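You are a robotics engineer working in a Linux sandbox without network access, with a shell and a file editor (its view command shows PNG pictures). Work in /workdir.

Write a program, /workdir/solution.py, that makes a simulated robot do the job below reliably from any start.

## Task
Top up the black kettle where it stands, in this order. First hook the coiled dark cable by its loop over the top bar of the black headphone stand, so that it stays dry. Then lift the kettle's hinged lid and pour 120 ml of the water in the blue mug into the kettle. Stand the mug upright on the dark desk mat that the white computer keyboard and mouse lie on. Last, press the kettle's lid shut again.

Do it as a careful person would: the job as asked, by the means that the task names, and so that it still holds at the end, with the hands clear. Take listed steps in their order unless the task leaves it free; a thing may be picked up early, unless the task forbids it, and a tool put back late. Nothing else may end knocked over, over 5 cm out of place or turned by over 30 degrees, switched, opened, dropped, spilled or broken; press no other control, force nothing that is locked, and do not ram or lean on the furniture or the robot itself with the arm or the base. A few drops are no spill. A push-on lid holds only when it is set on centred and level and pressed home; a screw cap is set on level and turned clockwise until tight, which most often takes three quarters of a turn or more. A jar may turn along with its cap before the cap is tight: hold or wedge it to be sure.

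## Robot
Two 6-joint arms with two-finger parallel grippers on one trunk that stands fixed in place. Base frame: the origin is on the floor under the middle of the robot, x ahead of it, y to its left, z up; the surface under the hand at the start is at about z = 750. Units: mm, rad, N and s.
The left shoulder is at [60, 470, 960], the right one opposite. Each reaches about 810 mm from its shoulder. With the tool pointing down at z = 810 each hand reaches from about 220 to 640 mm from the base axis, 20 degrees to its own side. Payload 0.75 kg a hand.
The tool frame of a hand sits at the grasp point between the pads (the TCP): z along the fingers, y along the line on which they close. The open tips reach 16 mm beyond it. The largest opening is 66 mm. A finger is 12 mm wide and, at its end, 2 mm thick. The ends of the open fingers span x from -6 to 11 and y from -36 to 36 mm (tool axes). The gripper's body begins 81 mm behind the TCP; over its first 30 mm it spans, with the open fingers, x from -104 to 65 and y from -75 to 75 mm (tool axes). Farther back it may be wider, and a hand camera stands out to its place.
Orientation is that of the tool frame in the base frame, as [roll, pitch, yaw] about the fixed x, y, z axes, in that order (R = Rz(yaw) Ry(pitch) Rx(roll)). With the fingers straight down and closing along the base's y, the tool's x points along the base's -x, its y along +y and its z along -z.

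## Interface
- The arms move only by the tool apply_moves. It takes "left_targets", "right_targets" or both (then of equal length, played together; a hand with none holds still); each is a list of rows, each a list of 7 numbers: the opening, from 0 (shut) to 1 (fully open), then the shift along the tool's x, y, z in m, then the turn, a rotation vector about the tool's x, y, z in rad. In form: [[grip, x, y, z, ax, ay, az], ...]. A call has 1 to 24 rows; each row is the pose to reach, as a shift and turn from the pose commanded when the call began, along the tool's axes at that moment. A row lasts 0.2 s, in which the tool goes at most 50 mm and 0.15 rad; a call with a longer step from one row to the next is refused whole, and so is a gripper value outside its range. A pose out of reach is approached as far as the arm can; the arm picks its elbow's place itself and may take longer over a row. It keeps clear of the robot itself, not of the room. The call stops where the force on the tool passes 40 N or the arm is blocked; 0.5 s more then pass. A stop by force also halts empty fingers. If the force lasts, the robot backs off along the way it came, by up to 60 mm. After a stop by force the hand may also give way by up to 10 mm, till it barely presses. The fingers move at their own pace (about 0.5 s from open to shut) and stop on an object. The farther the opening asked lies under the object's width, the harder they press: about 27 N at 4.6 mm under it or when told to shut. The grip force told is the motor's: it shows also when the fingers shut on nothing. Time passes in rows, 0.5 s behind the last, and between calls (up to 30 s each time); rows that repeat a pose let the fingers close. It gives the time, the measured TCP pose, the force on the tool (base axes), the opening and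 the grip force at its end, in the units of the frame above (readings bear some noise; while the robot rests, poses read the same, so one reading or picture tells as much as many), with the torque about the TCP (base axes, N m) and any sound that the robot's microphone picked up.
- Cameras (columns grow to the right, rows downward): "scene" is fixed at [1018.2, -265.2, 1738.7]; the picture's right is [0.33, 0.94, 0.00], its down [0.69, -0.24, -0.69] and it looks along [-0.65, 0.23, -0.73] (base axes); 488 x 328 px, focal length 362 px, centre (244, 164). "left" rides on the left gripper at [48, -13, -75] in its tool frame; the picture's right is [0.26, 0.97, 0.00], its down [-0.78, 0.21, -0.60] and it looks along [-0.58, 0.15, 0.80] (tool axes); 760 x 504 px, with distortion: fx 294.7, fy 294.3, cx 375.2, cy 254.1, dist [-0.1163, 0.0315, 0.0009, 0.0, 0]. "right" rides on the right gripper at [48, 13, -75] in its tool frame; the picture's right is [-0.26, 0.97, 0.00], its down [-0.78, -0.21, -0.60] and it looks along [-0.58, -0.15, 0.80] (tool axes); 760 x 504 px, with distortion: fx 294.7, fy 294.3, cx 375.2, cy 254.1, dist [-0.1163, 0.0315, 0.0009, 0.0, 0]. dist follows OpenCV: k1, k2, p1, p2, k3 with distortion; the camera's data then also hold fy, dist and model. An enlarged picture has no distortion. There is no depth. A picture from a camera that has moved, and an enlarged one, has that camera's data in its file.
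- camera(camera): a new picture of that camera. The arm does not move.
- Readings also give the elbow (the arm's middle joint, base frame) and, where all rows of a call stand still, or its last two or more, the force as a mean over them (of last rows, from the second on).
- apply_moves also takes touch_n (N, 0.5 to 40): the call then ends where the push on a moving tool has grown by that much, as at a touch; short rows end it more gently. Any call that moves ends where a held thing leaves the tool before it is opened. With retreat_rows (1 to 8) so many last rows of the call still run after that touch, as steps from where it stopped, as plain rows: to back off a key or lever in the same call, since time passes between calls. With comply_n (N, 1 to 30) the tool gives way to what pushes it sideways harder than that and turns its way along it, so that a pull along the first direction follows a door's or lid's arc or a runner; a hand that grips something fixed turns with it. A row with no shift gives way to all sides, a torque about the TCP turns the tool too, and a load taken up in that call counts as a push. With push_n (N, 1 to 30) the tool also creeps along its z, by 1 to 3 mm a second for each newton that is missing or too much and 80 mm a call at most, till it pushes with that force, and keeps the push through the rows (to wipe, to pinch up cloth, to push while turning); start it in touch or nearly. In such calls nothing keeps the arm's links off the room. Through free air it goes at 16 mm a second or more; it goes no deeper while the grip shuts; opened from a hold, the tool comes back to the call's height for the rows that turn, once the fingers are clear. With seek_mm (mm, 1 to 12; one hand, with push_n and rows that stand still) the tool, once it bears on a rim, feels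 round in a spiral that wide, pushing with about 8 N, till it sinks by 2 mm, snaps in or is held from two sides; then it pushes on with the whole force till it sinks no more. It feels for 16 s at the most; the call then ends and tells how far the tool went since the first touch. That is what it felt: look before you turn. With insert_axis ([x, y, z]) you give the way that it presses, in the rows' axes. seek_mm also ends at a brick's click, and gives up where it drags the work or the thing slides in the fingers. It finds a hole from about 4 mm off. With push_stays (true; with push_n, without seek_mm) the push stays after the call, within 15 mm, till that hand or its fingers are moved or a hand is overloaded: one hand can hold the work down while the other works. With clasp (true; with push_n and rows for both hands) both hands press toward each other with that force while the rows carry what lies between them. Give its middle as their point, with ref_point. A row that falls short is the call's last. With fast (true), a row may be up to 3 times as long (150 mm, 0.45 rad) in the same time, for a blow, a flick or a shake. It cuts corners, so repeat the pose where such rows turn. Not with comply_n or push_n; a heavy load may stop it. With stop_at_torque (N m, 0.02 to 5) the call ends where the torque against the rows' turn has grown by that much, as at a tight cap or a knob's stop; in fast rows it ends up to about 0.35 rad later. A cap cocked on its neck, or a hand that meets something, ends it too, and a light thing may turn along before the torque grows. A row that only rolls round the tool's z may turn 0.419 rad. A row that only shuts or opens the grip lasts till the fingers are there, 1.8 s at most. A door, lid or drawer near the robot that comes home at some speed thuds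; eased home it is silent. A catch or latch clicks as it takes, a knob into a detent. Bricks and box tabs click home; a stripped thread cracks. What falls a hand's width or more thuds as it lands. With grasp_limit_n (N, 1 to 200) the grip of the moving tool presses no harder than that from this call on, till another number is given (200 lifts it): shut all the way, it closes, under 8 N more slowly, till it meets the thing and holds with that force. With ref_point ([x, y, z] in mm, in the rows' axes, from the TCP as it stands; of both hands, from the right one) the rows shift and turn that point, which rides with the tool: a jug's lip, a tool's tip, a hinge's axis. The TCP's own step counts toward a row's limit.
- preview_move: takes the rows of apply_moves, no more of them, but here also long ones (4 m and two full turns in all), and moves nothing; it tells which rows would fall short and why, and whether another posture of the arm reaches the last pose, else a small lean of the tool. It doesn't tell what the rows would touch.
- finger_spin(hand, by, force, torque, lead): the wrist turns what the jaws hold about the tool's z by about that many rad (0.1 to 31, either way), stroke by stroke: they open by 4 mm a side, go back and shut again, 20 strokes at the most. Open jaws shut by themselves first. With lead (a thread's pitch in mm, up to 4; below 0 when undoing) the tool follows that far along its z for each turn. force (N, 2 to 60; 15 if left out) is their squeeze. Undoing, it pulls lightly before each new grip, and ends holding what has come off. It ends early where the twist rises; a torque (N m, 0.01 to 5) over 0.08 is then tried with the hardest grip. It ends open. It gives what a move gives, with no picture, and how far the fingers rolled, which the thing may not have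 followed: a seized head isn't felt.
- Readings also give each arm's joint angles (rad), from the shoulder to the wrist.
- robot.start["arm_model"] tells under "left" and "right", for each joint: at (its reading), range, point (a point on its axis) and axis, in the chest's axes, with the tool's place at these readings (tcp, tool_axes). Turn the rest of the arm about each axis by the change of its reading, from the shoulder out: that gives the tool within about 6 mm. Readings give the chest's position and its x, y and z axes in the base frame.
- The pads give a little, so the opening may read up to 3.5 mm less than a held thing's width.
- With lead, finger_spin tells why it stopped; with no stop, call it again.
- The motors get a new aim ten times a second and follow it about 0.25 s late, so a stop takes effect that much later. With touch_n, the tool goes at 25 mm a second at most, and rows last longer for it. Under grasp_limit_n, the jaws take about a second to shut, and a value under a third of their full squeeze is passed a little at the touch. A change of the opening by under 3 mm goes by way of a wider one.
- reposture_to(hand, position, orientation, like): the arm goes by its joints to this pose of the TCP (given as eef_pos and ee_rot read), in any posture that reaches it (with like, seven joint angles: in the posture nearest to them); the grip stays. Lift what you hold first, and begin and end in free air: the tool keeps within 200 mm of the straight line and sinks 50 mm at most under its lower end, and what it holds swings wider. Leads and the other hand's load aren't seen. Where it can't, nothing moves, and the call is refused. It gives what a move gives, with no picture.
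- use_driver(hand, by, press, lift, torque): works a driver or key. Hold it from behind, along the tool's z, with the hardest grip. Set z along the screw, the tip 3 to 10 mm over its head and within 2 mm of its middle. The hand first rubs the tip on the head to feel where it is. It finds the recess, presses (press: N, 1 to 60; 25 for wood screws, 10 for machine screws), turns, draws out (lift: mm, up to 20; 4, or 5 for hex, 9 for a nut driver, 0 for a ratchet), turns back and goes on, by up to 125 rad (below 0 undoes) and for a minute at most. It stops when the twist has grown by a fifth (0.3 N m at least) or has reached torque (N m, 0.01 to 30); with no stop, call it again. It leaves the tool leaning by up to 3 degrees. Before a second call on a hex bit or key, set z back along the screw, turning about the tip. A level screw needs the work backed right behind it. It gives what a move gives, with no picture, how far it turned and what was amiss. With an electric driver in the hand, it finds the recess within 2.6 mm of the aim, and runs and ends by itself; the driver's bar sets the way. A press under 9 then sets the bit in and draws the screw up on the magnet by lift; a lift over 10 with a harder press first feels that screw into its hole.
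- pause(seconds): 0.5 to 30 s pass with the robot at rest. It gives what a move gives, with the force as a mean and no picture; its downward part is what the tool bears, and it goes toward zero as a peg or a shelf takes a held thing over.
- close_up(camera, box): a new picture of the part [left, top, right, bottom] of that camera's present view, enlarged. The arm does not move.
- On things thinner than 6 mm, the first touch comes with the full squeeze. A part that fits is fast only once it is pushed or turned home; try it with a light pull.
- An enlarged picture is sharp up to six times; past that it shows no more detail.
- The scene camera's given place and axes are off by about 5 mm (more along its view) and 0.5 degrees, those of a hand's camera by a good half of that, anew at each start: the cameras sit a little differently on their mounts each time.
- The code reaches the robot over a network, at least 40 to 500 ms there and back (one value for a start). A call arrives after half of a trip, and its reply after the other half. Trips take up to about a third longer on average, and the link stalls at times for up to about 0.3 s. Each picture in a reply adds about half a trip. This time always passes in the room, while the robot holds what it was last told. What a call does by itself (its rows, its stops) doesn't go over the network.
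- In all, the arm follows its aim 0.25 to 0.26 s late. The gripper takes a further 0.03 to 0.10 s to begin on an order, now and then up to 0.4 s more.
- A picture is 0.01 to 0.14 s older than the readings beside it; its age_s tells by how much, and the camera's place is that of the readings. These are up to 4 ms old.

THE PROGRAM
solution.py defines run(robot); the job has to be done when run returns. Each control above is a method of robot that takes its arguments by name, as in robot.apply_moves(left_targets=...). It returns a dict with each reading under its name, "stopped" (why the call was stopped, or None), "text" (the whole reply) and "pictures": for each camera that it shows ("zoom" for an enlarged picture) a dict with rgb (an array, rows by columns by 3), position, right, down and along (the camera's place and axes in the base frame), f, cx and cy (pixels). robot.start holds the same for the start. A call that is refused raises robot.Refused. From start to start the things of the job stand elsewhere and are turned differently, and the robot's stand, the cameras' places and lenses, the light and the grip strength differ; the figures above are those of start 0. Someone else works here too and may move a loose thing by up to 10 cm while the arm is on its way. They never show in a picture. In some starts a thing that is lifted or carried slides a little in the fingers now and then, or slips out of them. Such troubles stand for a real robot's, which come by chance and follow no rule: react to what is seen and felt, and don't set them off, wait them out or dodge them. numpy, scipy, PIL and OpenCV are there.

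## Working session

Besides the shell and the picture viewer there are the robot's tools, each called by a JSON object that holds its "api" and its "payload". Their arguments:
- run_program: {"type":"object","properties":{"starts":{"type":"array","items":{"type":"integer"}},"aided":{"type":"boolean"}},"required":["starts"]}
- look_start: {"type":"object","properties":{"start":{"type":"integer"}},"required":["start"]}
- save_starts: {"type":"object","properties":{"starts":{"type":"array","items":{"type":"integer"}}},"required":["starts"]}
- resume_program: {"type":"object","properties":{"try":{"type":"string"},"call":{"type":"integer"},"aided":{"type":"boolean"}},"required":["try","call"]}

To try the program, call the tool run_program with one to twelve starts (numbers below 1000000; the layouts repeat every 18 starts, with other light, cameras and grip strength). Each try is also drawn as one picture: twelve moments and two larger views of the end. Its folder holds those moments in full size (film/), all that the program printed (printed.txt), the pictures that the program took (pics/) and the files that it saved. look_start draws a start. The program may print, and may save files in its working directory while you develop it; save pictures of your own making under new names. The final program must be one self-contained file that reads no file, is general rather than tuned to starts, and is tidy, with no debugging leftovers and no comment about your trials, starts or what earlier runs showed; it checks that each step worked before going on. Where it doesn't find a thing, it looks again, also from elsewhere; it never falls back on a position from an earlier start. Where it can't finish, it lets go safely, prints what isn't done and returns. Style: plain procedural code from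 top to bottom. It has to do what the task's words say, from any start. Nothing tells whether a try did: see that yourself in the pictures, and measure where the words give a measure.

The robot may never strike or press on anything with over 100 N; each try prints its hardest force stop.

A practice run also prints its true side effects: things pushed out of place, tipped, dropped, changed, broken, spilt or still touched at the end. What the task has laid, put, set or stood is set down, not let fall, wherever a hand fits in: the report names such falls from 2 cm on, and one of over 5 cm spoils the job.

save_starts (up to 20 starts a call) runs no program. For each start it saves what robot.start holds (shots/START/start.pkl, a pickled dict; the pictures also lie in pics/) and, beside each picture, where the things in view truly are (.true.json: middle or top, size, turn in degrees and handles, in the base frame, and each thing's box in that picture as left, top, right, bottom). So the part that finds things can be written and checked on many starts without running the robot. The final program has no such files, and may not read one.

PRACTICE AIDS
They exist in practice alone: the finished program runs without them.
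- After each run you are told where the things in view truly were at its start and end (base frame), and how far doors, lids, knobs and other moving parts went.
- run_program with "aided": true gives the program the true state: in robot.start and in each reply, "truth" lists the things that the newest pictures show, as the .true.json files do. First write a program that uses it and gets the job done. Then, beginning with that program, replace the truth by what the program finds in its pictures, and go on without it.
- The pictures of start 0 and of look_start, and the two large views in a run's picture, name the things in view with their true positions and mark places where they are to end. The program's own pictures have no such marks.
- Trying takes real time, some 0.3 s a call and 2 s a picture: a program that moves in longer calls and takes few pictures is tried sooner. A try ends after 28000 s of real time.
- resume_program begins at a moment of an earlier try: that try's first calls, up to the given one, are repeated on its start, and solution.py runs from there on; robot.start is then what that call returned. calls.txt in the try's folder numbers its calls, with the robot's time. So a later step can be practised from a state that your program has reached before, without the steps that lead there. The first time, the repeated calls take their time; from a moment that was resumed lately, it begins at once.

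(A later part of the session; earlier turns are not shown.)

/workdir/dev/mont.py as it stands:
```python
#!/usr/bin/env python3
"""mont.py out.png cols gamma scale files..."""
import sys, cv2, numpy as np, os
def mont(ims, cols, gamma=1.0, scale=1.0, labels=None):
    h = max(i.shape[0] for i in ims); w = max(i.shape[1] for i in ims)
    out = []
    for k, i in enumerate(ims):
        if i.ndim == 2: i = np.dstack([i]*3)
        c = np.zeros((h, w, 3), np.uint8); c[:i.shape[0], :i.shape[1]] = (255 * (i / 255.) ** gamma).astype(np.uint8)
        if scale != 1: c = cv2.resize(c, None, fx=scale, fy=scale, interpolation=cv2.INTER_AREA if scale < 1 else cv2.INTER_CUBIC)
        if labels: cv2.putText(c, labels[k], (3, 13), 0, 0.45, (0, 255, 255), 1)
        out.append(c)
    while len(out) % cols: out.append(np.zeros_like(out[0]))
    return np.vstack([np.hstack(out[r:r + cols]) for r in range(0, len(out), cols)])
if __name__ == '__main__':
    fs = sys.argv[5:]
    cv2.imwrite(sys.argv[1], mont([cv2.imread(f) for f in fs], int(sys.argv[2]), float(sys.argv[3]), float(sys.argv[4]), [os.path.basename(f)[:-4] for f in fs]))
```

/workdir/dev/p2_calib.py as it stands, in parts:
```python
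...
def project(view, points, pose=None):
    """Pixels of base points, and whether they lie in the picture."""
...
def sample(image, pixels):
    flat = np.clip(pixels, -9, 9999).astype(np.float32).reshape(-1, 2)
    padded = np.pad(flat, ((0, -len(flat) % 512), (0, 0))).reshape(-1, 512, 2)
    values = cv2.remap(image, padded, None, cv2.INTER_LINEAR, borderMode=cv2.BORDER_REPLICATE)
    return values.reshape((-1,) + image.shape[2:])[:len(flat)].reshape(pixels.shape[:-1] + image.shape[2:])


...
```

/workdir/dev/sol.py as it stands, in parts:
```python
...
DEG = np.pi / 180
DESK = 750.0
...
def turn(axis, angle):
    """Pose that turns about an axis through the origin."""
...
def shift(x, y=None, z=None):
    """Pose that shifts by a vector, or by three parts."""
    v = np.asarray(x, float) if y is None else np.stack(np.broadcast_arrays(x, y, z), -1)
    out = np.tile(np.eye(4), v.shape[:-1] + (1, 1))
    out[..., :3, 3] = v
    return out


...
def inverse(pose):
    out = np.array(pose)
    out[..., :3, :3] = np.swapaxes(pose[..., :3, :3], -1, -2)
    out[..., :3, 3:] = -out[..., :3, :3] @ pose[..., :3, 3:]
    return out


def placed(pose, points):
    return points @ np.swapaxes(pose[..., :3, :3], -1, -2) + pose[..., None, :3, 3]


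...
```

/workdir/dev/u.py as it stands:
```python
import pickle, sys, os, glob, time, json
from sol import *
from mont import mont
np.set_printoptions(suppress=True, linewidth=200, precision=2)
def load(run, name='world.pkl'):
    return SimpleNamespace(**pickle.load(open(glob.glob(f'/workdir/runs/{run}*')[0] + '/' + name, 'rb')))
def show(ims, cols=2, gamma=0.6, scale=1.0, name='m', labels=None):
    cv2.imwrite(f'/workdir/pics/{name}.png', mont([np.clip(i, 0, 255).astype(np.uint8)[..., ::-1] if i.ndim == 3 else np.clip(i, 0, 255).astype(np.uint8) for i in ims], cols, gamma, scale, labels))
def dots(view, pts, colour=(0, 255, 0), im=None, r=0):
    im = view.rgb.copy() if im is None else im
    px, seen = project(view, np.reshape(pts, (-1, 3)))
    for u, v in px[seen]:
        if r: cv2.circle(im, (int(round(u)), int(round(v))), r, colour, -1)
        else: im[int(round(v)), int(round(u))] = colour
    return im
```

View /workdir/pics/m.png

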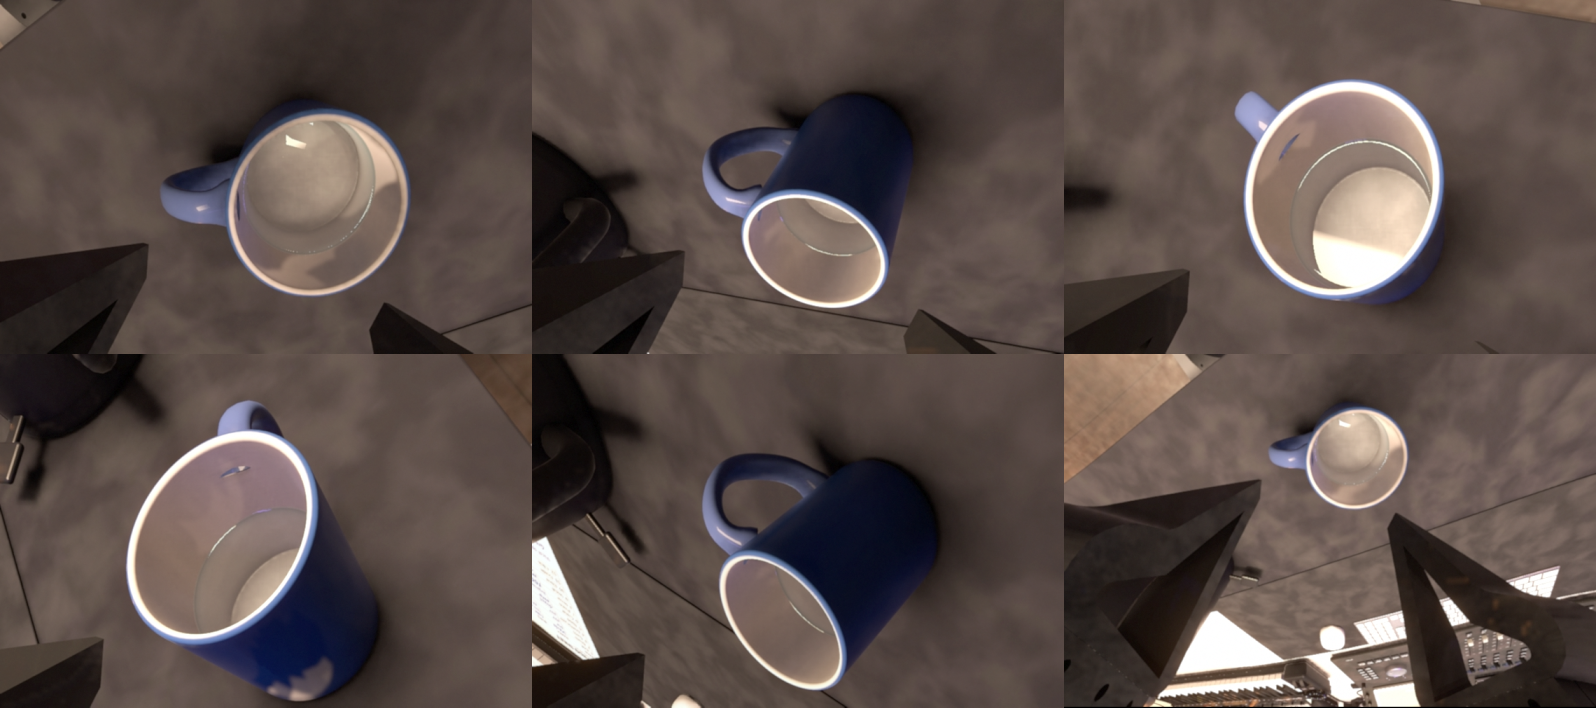

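View /workdir/pics/m2.png

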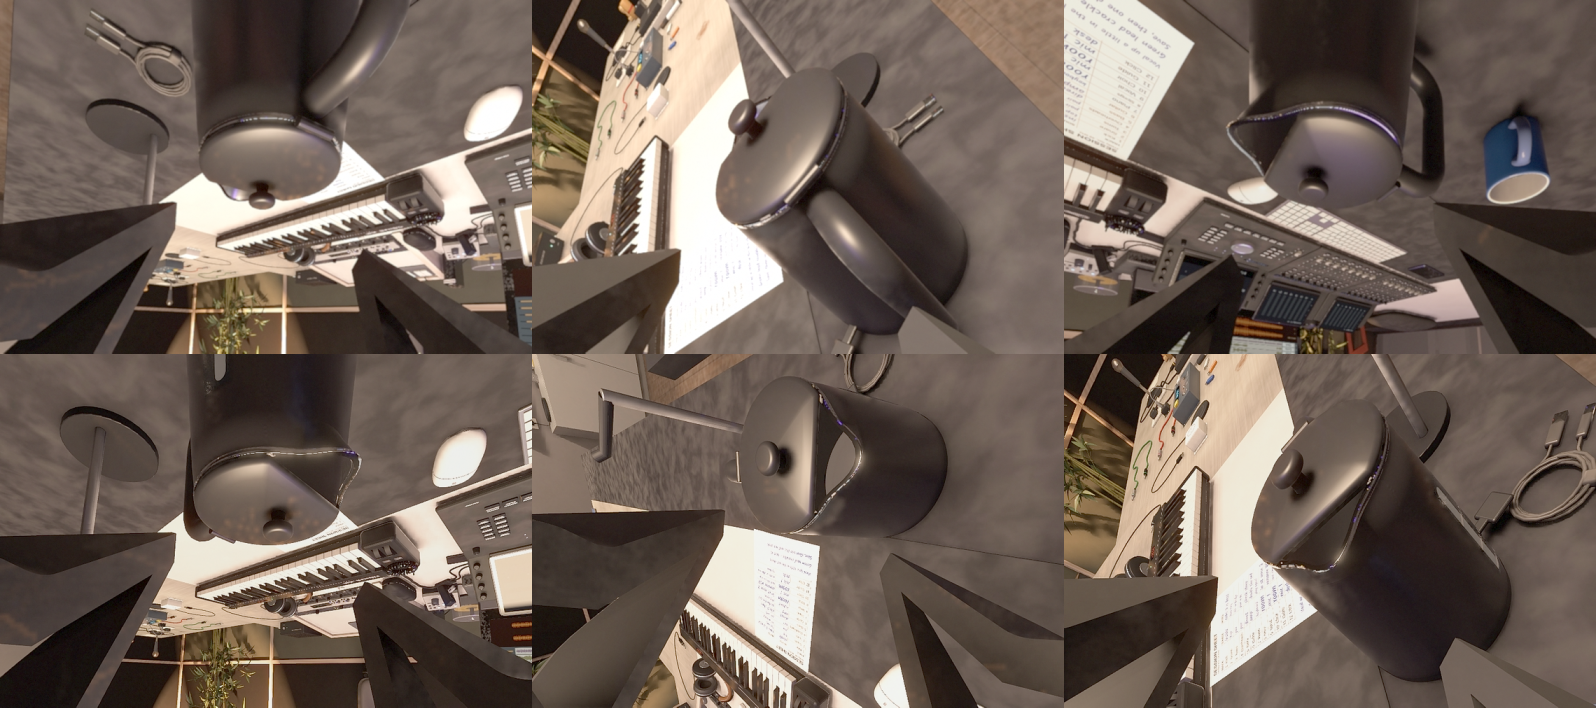

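View /workdir/pics/m3.png

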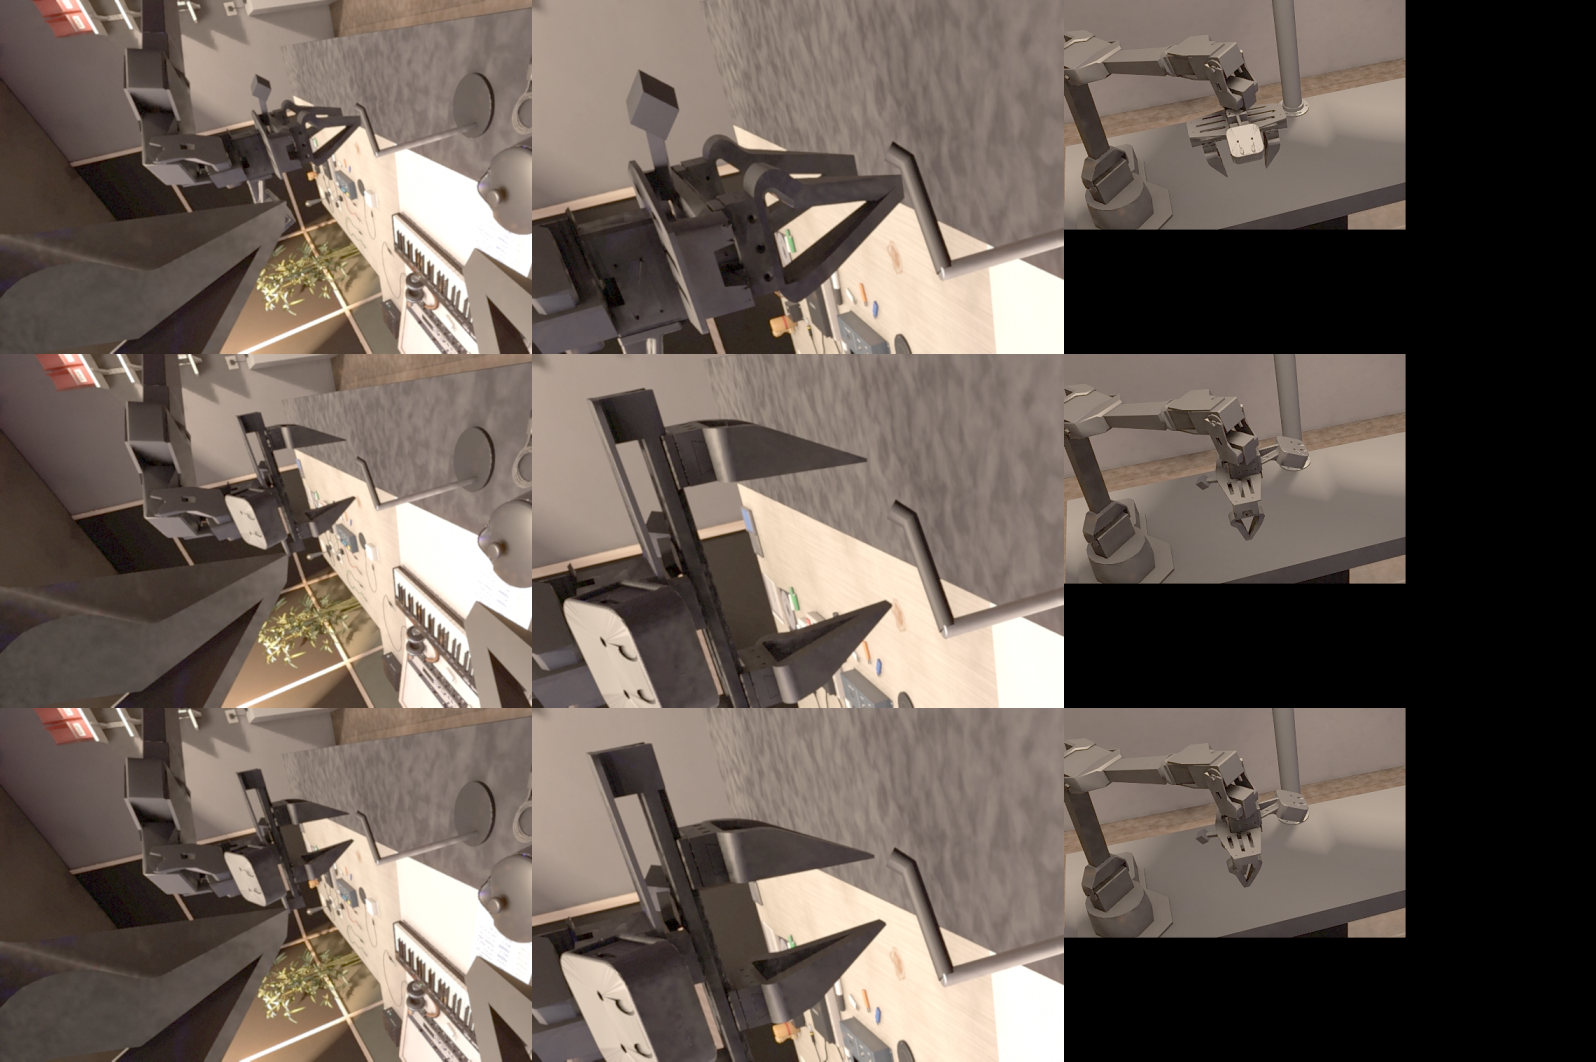

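```bash
cd /workdir/dev && cat >> u.py <<'EOF'
def plane(view, origin, a, b, ra, rb, res=0.4, tick=20, gamma=0.55):
    """picture on the plane origin + s*a + t*b; s to the right, t up"""
    s = np.arange(ra[0], ra[1], res); t = np.arange(rb[1], rb[0], -res)
    P = origin + s[None, :, None] * a + t[:, None, None] * b
    px, seen = project(view, P)
    im = (255 * (sample(view.rgb, px) / 255.) ** gamma * seen[..., None]).astype(np.uint8)
    ov = im.copy()
    for v in range(int(np.ceil(ra[0] / tick)) * tick, int(ra[1]), tick):
        x = int(round((v - ra[0]) / res)); cv2.line(ov, (x, 0), (x, len(t)), (0, 255, 255), 1); cv2.putText(im, str(v), (x + 1, len(t) - 3), 0, 0.35, (255, 255, 0), 1)
    for v in range(int(np.ceil(rb[0] / tick)) * tick, int(rb[1]), tick):
        y = int(round((rb[1] - v) / res)); cv2.line(ov, (0, y), (len(s), y), (0, 255, 255), 1); cv2.putText(im, str(v), (1, y - 2), 0, 0.35, (255, 255, 0), 1)
    return cv2.addWeighted(im, 0.8, ov, 0.2, 0)
EOF
python3 - <<'EOF'
from u import *
w = load('004_start0')
g = w.shots['gripper']
ims = []
for k, a in ((0, 0), (3, 1), (9, 1), (12, 0)):
    v = g[k]; T = v.other
    print(placed(inverse(T), v.pose[None, :3, 3]), v.other_width)
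    ims.append(plane(v, T[:3, 3], T[:3, a], -T[:3, 2], (-125, 105), (-25, 215), 0.45))
show(ims, 2, 1, 1)
ims = []
for k, a in ((4, 1), (10, 1), (13, 0)):
    v = g[k]; T = v.other
    ims.append(plane(v, T[:3, 3], T[:3, a], -T[:3, 2], (-70, 70), (-25, 95), 0.27, 10))
show(ims, 3, 1, 1, 'm2')
EOF
```

```text
[[  80.75  389.63 -117.19]] 66.0
[[-390.83   82.99 -116.45]] 66.0
[[-389.12   84.64 -116.76]] 0.1
[[ -78.29 -390.03 -114.38]] 0.1
```

View /workdir/pics/m.png

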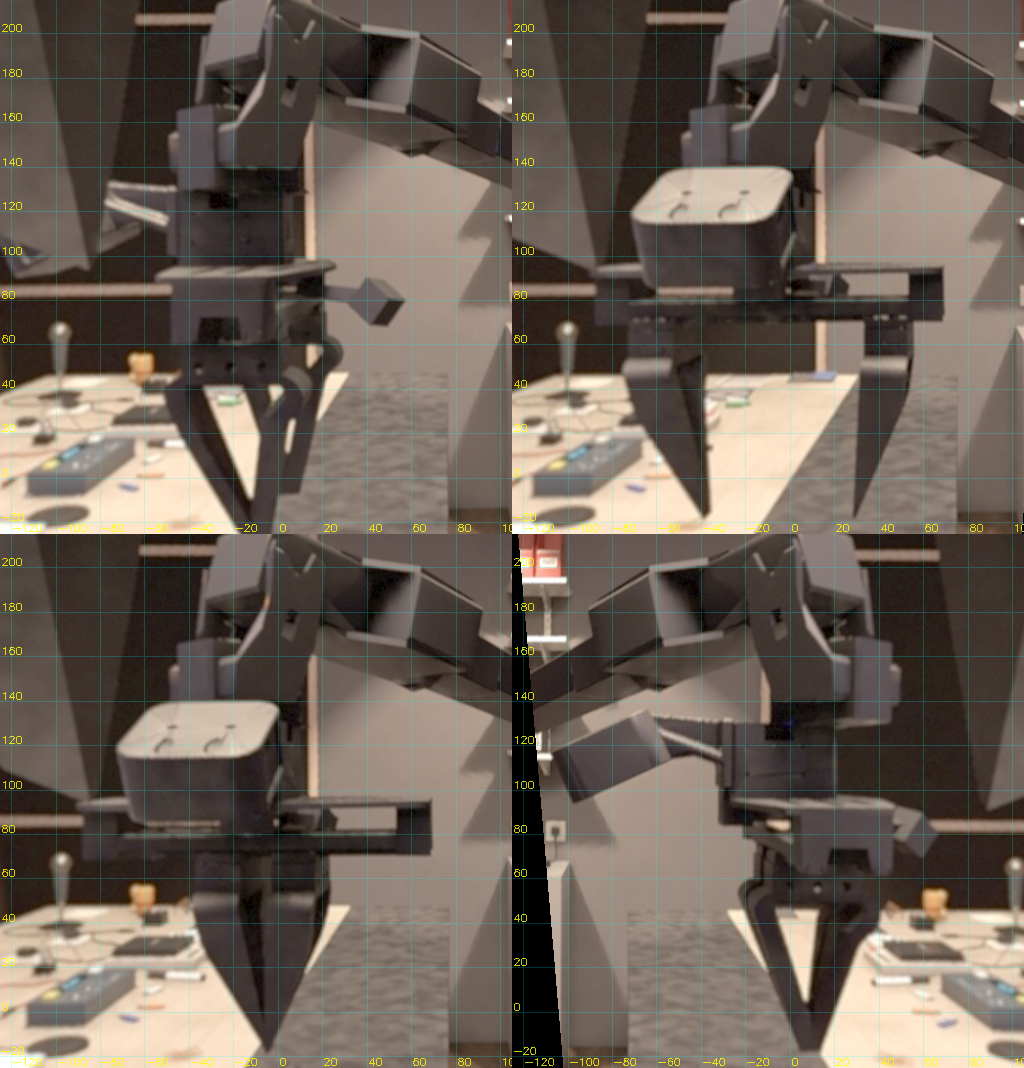

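View /workdir/pics/m2.png

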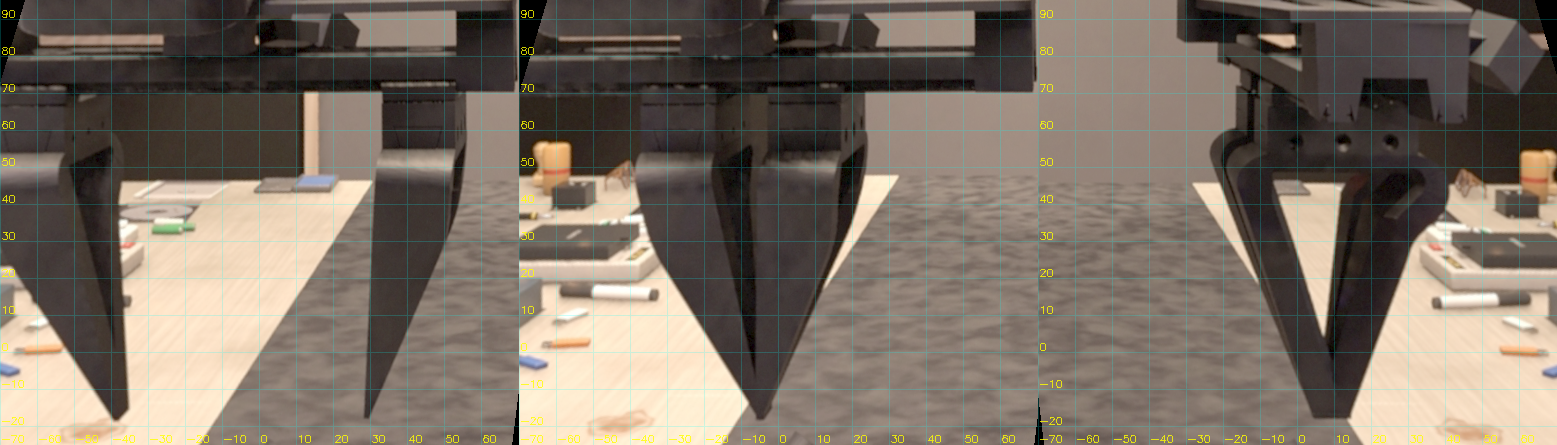

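```bash
cd /workdir/dev && cat >> u.py <<'EOF'
def true_poses(tr):
    out = {}
    def at(p, yaw): return shift(p[0], p[1], DESK) @ turn(Z, yaw * DEG)
    if 'kettle' in tr:
        out['kettle'] = at(tr['kettle']['centre'], tr['kettle']['yaw']) @ shift(-31.5, 0, 0)
    if 'mug' in tr:
        out['mug'] = at(tr['mug']['centre'], tr['mug']['yaw'])
    if 'coiled cable' in tr:
        out['cable'] = at(tr['coiled cable']['centre'], tr['coiled cable']['yaw'])
    if 'headphone stand top' in tr:
        out['stand'] = at(tr['headphone stand top']['top'], tr['headphone stand top']['yaw'] - 90)
    return out
EOF
python3 - <<'EOF'
from u import *
ims = []
for run in ('004_start0', '004_start15'):
    w = load(run); P = true_poses(w.truth)['kettle']
    for v in w.shots['kettle'][0::2] + [v for v in w.views if v.camera == 'scene']:
        c = placed(inverse(P), v.pose[None, :3, 3])[0]
        if project(v, placed(P, np.array([[0, 0, 190.], [0,0,50]])))[1].all(): print(run, v.camera, c)
w = load('004_start0'); P = true_poses(w.truth)['kettle']
sc = [v for v in w.views if v.camera == 'scene' and project(v, placed(P, np.array([[0, 0, 190.]])))[1].all()]
v = sc[0]
ims.append(plane(v, P[:3, 3], P[:3, 0], Z, (-110, 160), (-10, 240), 0.5))
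ims.append(plane(v, P[:3, 3] + 196 * Z, P[:3, 0], P[:3, 1], (-110, 160), (-125, 125), 0.5))
v = w.shots['kettle'][4]
ims.append(plane(v, P[:3, 3], P[:3, 0], Z, (-110, 160), (-10, 240), 0.5))
w = load('004_start15'); P = true_poses(w.truth)['kettle']
v = w.shots['kettle'][3]
ims.append(plane(v, P[:3, 3] + 196 * Z, P[:3, 0], P[:3, 1], (-110, 160), (-125, 125), 0.5))
v = w.shots['kettle'][8]
ims.append(plane(v, P[:3, 3] + 196 * Z, P[:3, 0], P[:3, 1], (-110, 160), (-125, 125), 0.5))
v = w.shots['kettle'][6]
ims.append(plane(v, P[:3, 3], P[:3, 0], Z, (-110, 160), (-10, 240), 0.5))
show(ims, 3, 1, 1)
ims = []
for run in ('004_start0', '004_start15'):
    w = load(run); P = true_poses(w.truth)['stand']
    for v in w.shots['stand'][::2]: print(placed(inverse(P), v.pose[None, :3, 3])[0])
    ims += [v.rgb for v in w.shots['stand'][1::2]]
show(ims, 3, 0.6, 0.7, 'm2')
EOF
```

```text
004_start0 left [197.15 103.76 322.37]
004_start0 left [256.47   9.82 323.53]
004_start0 right [-99.23 190.96 354.26]
004_start0 right [-157.72   46.54  389.52]
004_start15 left [-181.81   25.42  355.21]
004_start15 left [-243.58  -67.2   321.35]
004_start15 right [ 153.29 -164.54  355.17]
004_start15 right [187.26  -5.46 383.73]
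[ 42.54 -24.82 451.59]
[170.34 -61.62 402.59]
[126.15 111.06 412.47]
[-12.8  -49.79 457.12]
[ -29.79 -207.18  366.86]
[ 108.69 -132.43  419.43]
```

View /workdir/pics/m.png

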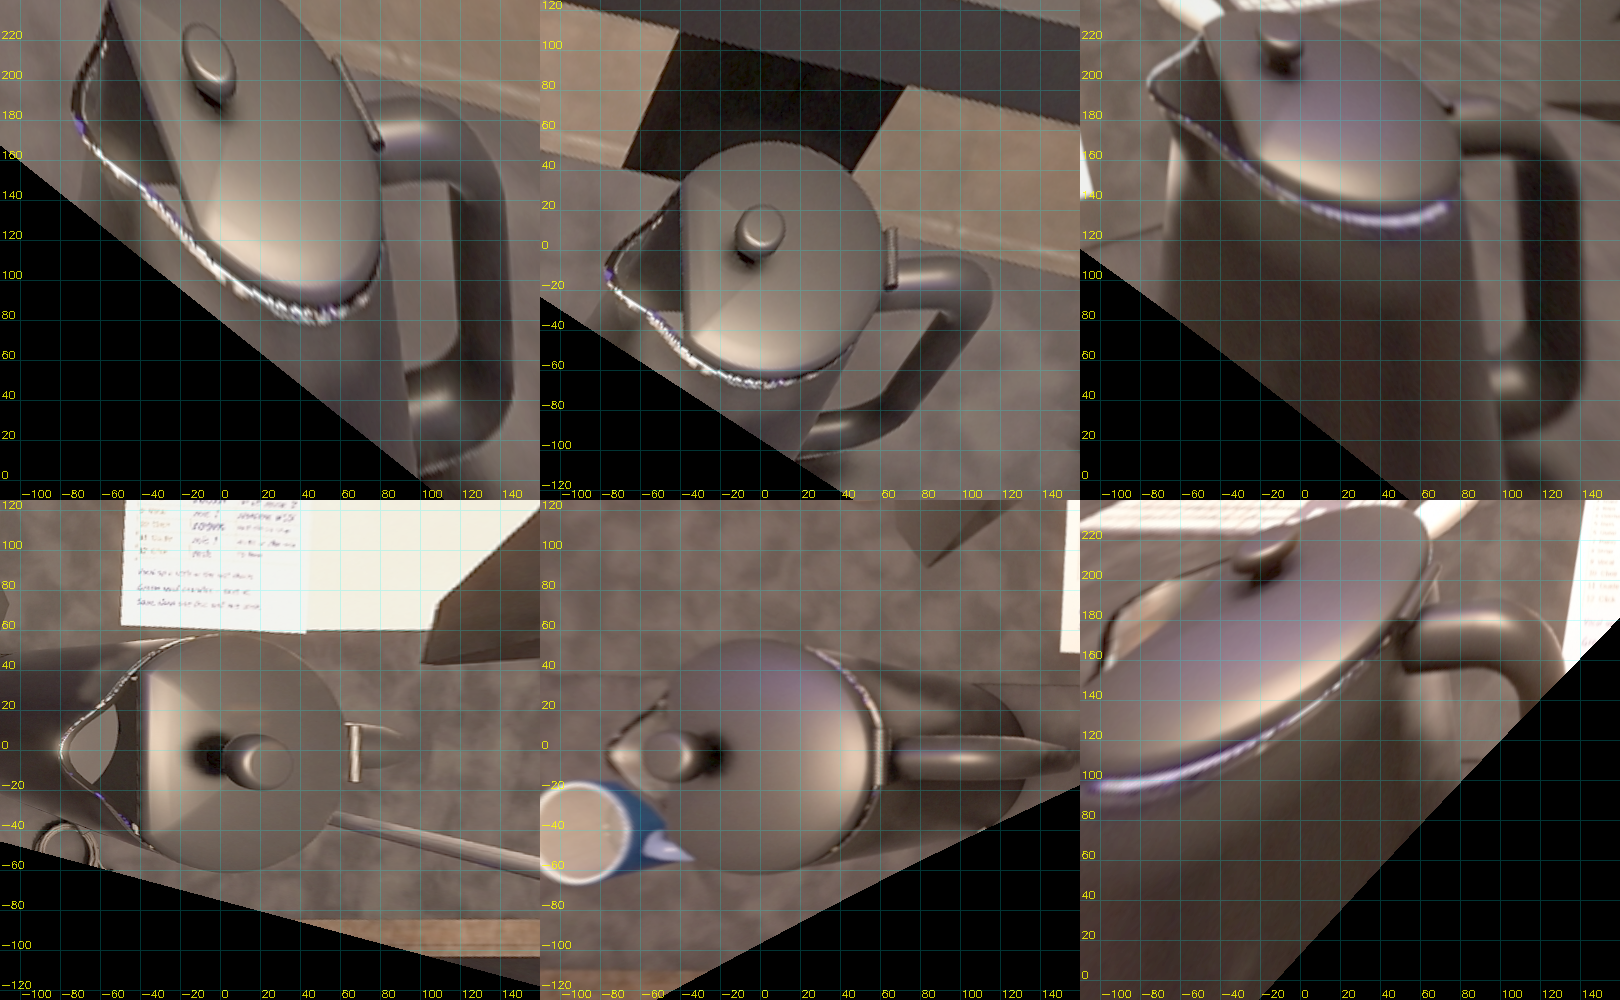

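```bash
cd /workdir/dev && python3 - <<'EOF'
from u import *
ims = []
w = load('004_start15'); P = true_poses(w.truth)['stand']
ims.append(plane(w.shots['stand'][3], P[:3, 3], P[:3, 0], Z, (-80, 80), (200, 320), 0.3, 10))
ims.append(plane(w.shots['stand'][1], P[:3, 3] + 270 * Z, P[:3, 0], P[:3, 1], (-80, 80), (-60, 60), 0.3, 10))
ims.append(plane(w.shots['stand'][1], P[:3, 3] + 8 * Z, P[:3, 0], P[:3, 1], (-110, 100), (-80, 80), 0.4, 10))
w = load('004_start0'); P = true_poses(w.truth)['cable']
ims.append(plane(w.shots['cable'][1], P[:3, 3] + 7 * Z, P[:3, 0], P[:3, 1], (-70, 70), (-50, 50), 0.26, 10))
P = true_poses(w.truth)['mug']
ims.append(plane(w.shots['mug'][1], P[:3, 3] + 95 * Z, P[:3, 0], P[:3, 1], (-60, 80), (-50, 50), 0.26, 10))
for v in w.shots['mug'][1::2]: print(placed(inverse(P), v.pose[None, :3, 3])[0])
ims.append(plane(w.shots['mug'][9], P[:3, 3], P[:3, 0], Z, (-50, 90), (0, 105), 0.26, 10))
show(ims, 3, 1, 1)
EOF
```

```text
[  1.72 -51.43 246.94]
[ -13.25 -142.96  219.97]
[-88.35   3.36 259.84]
[-124.84  -94.66  235.58]
[ -23.56 -211.05  228.93]
```

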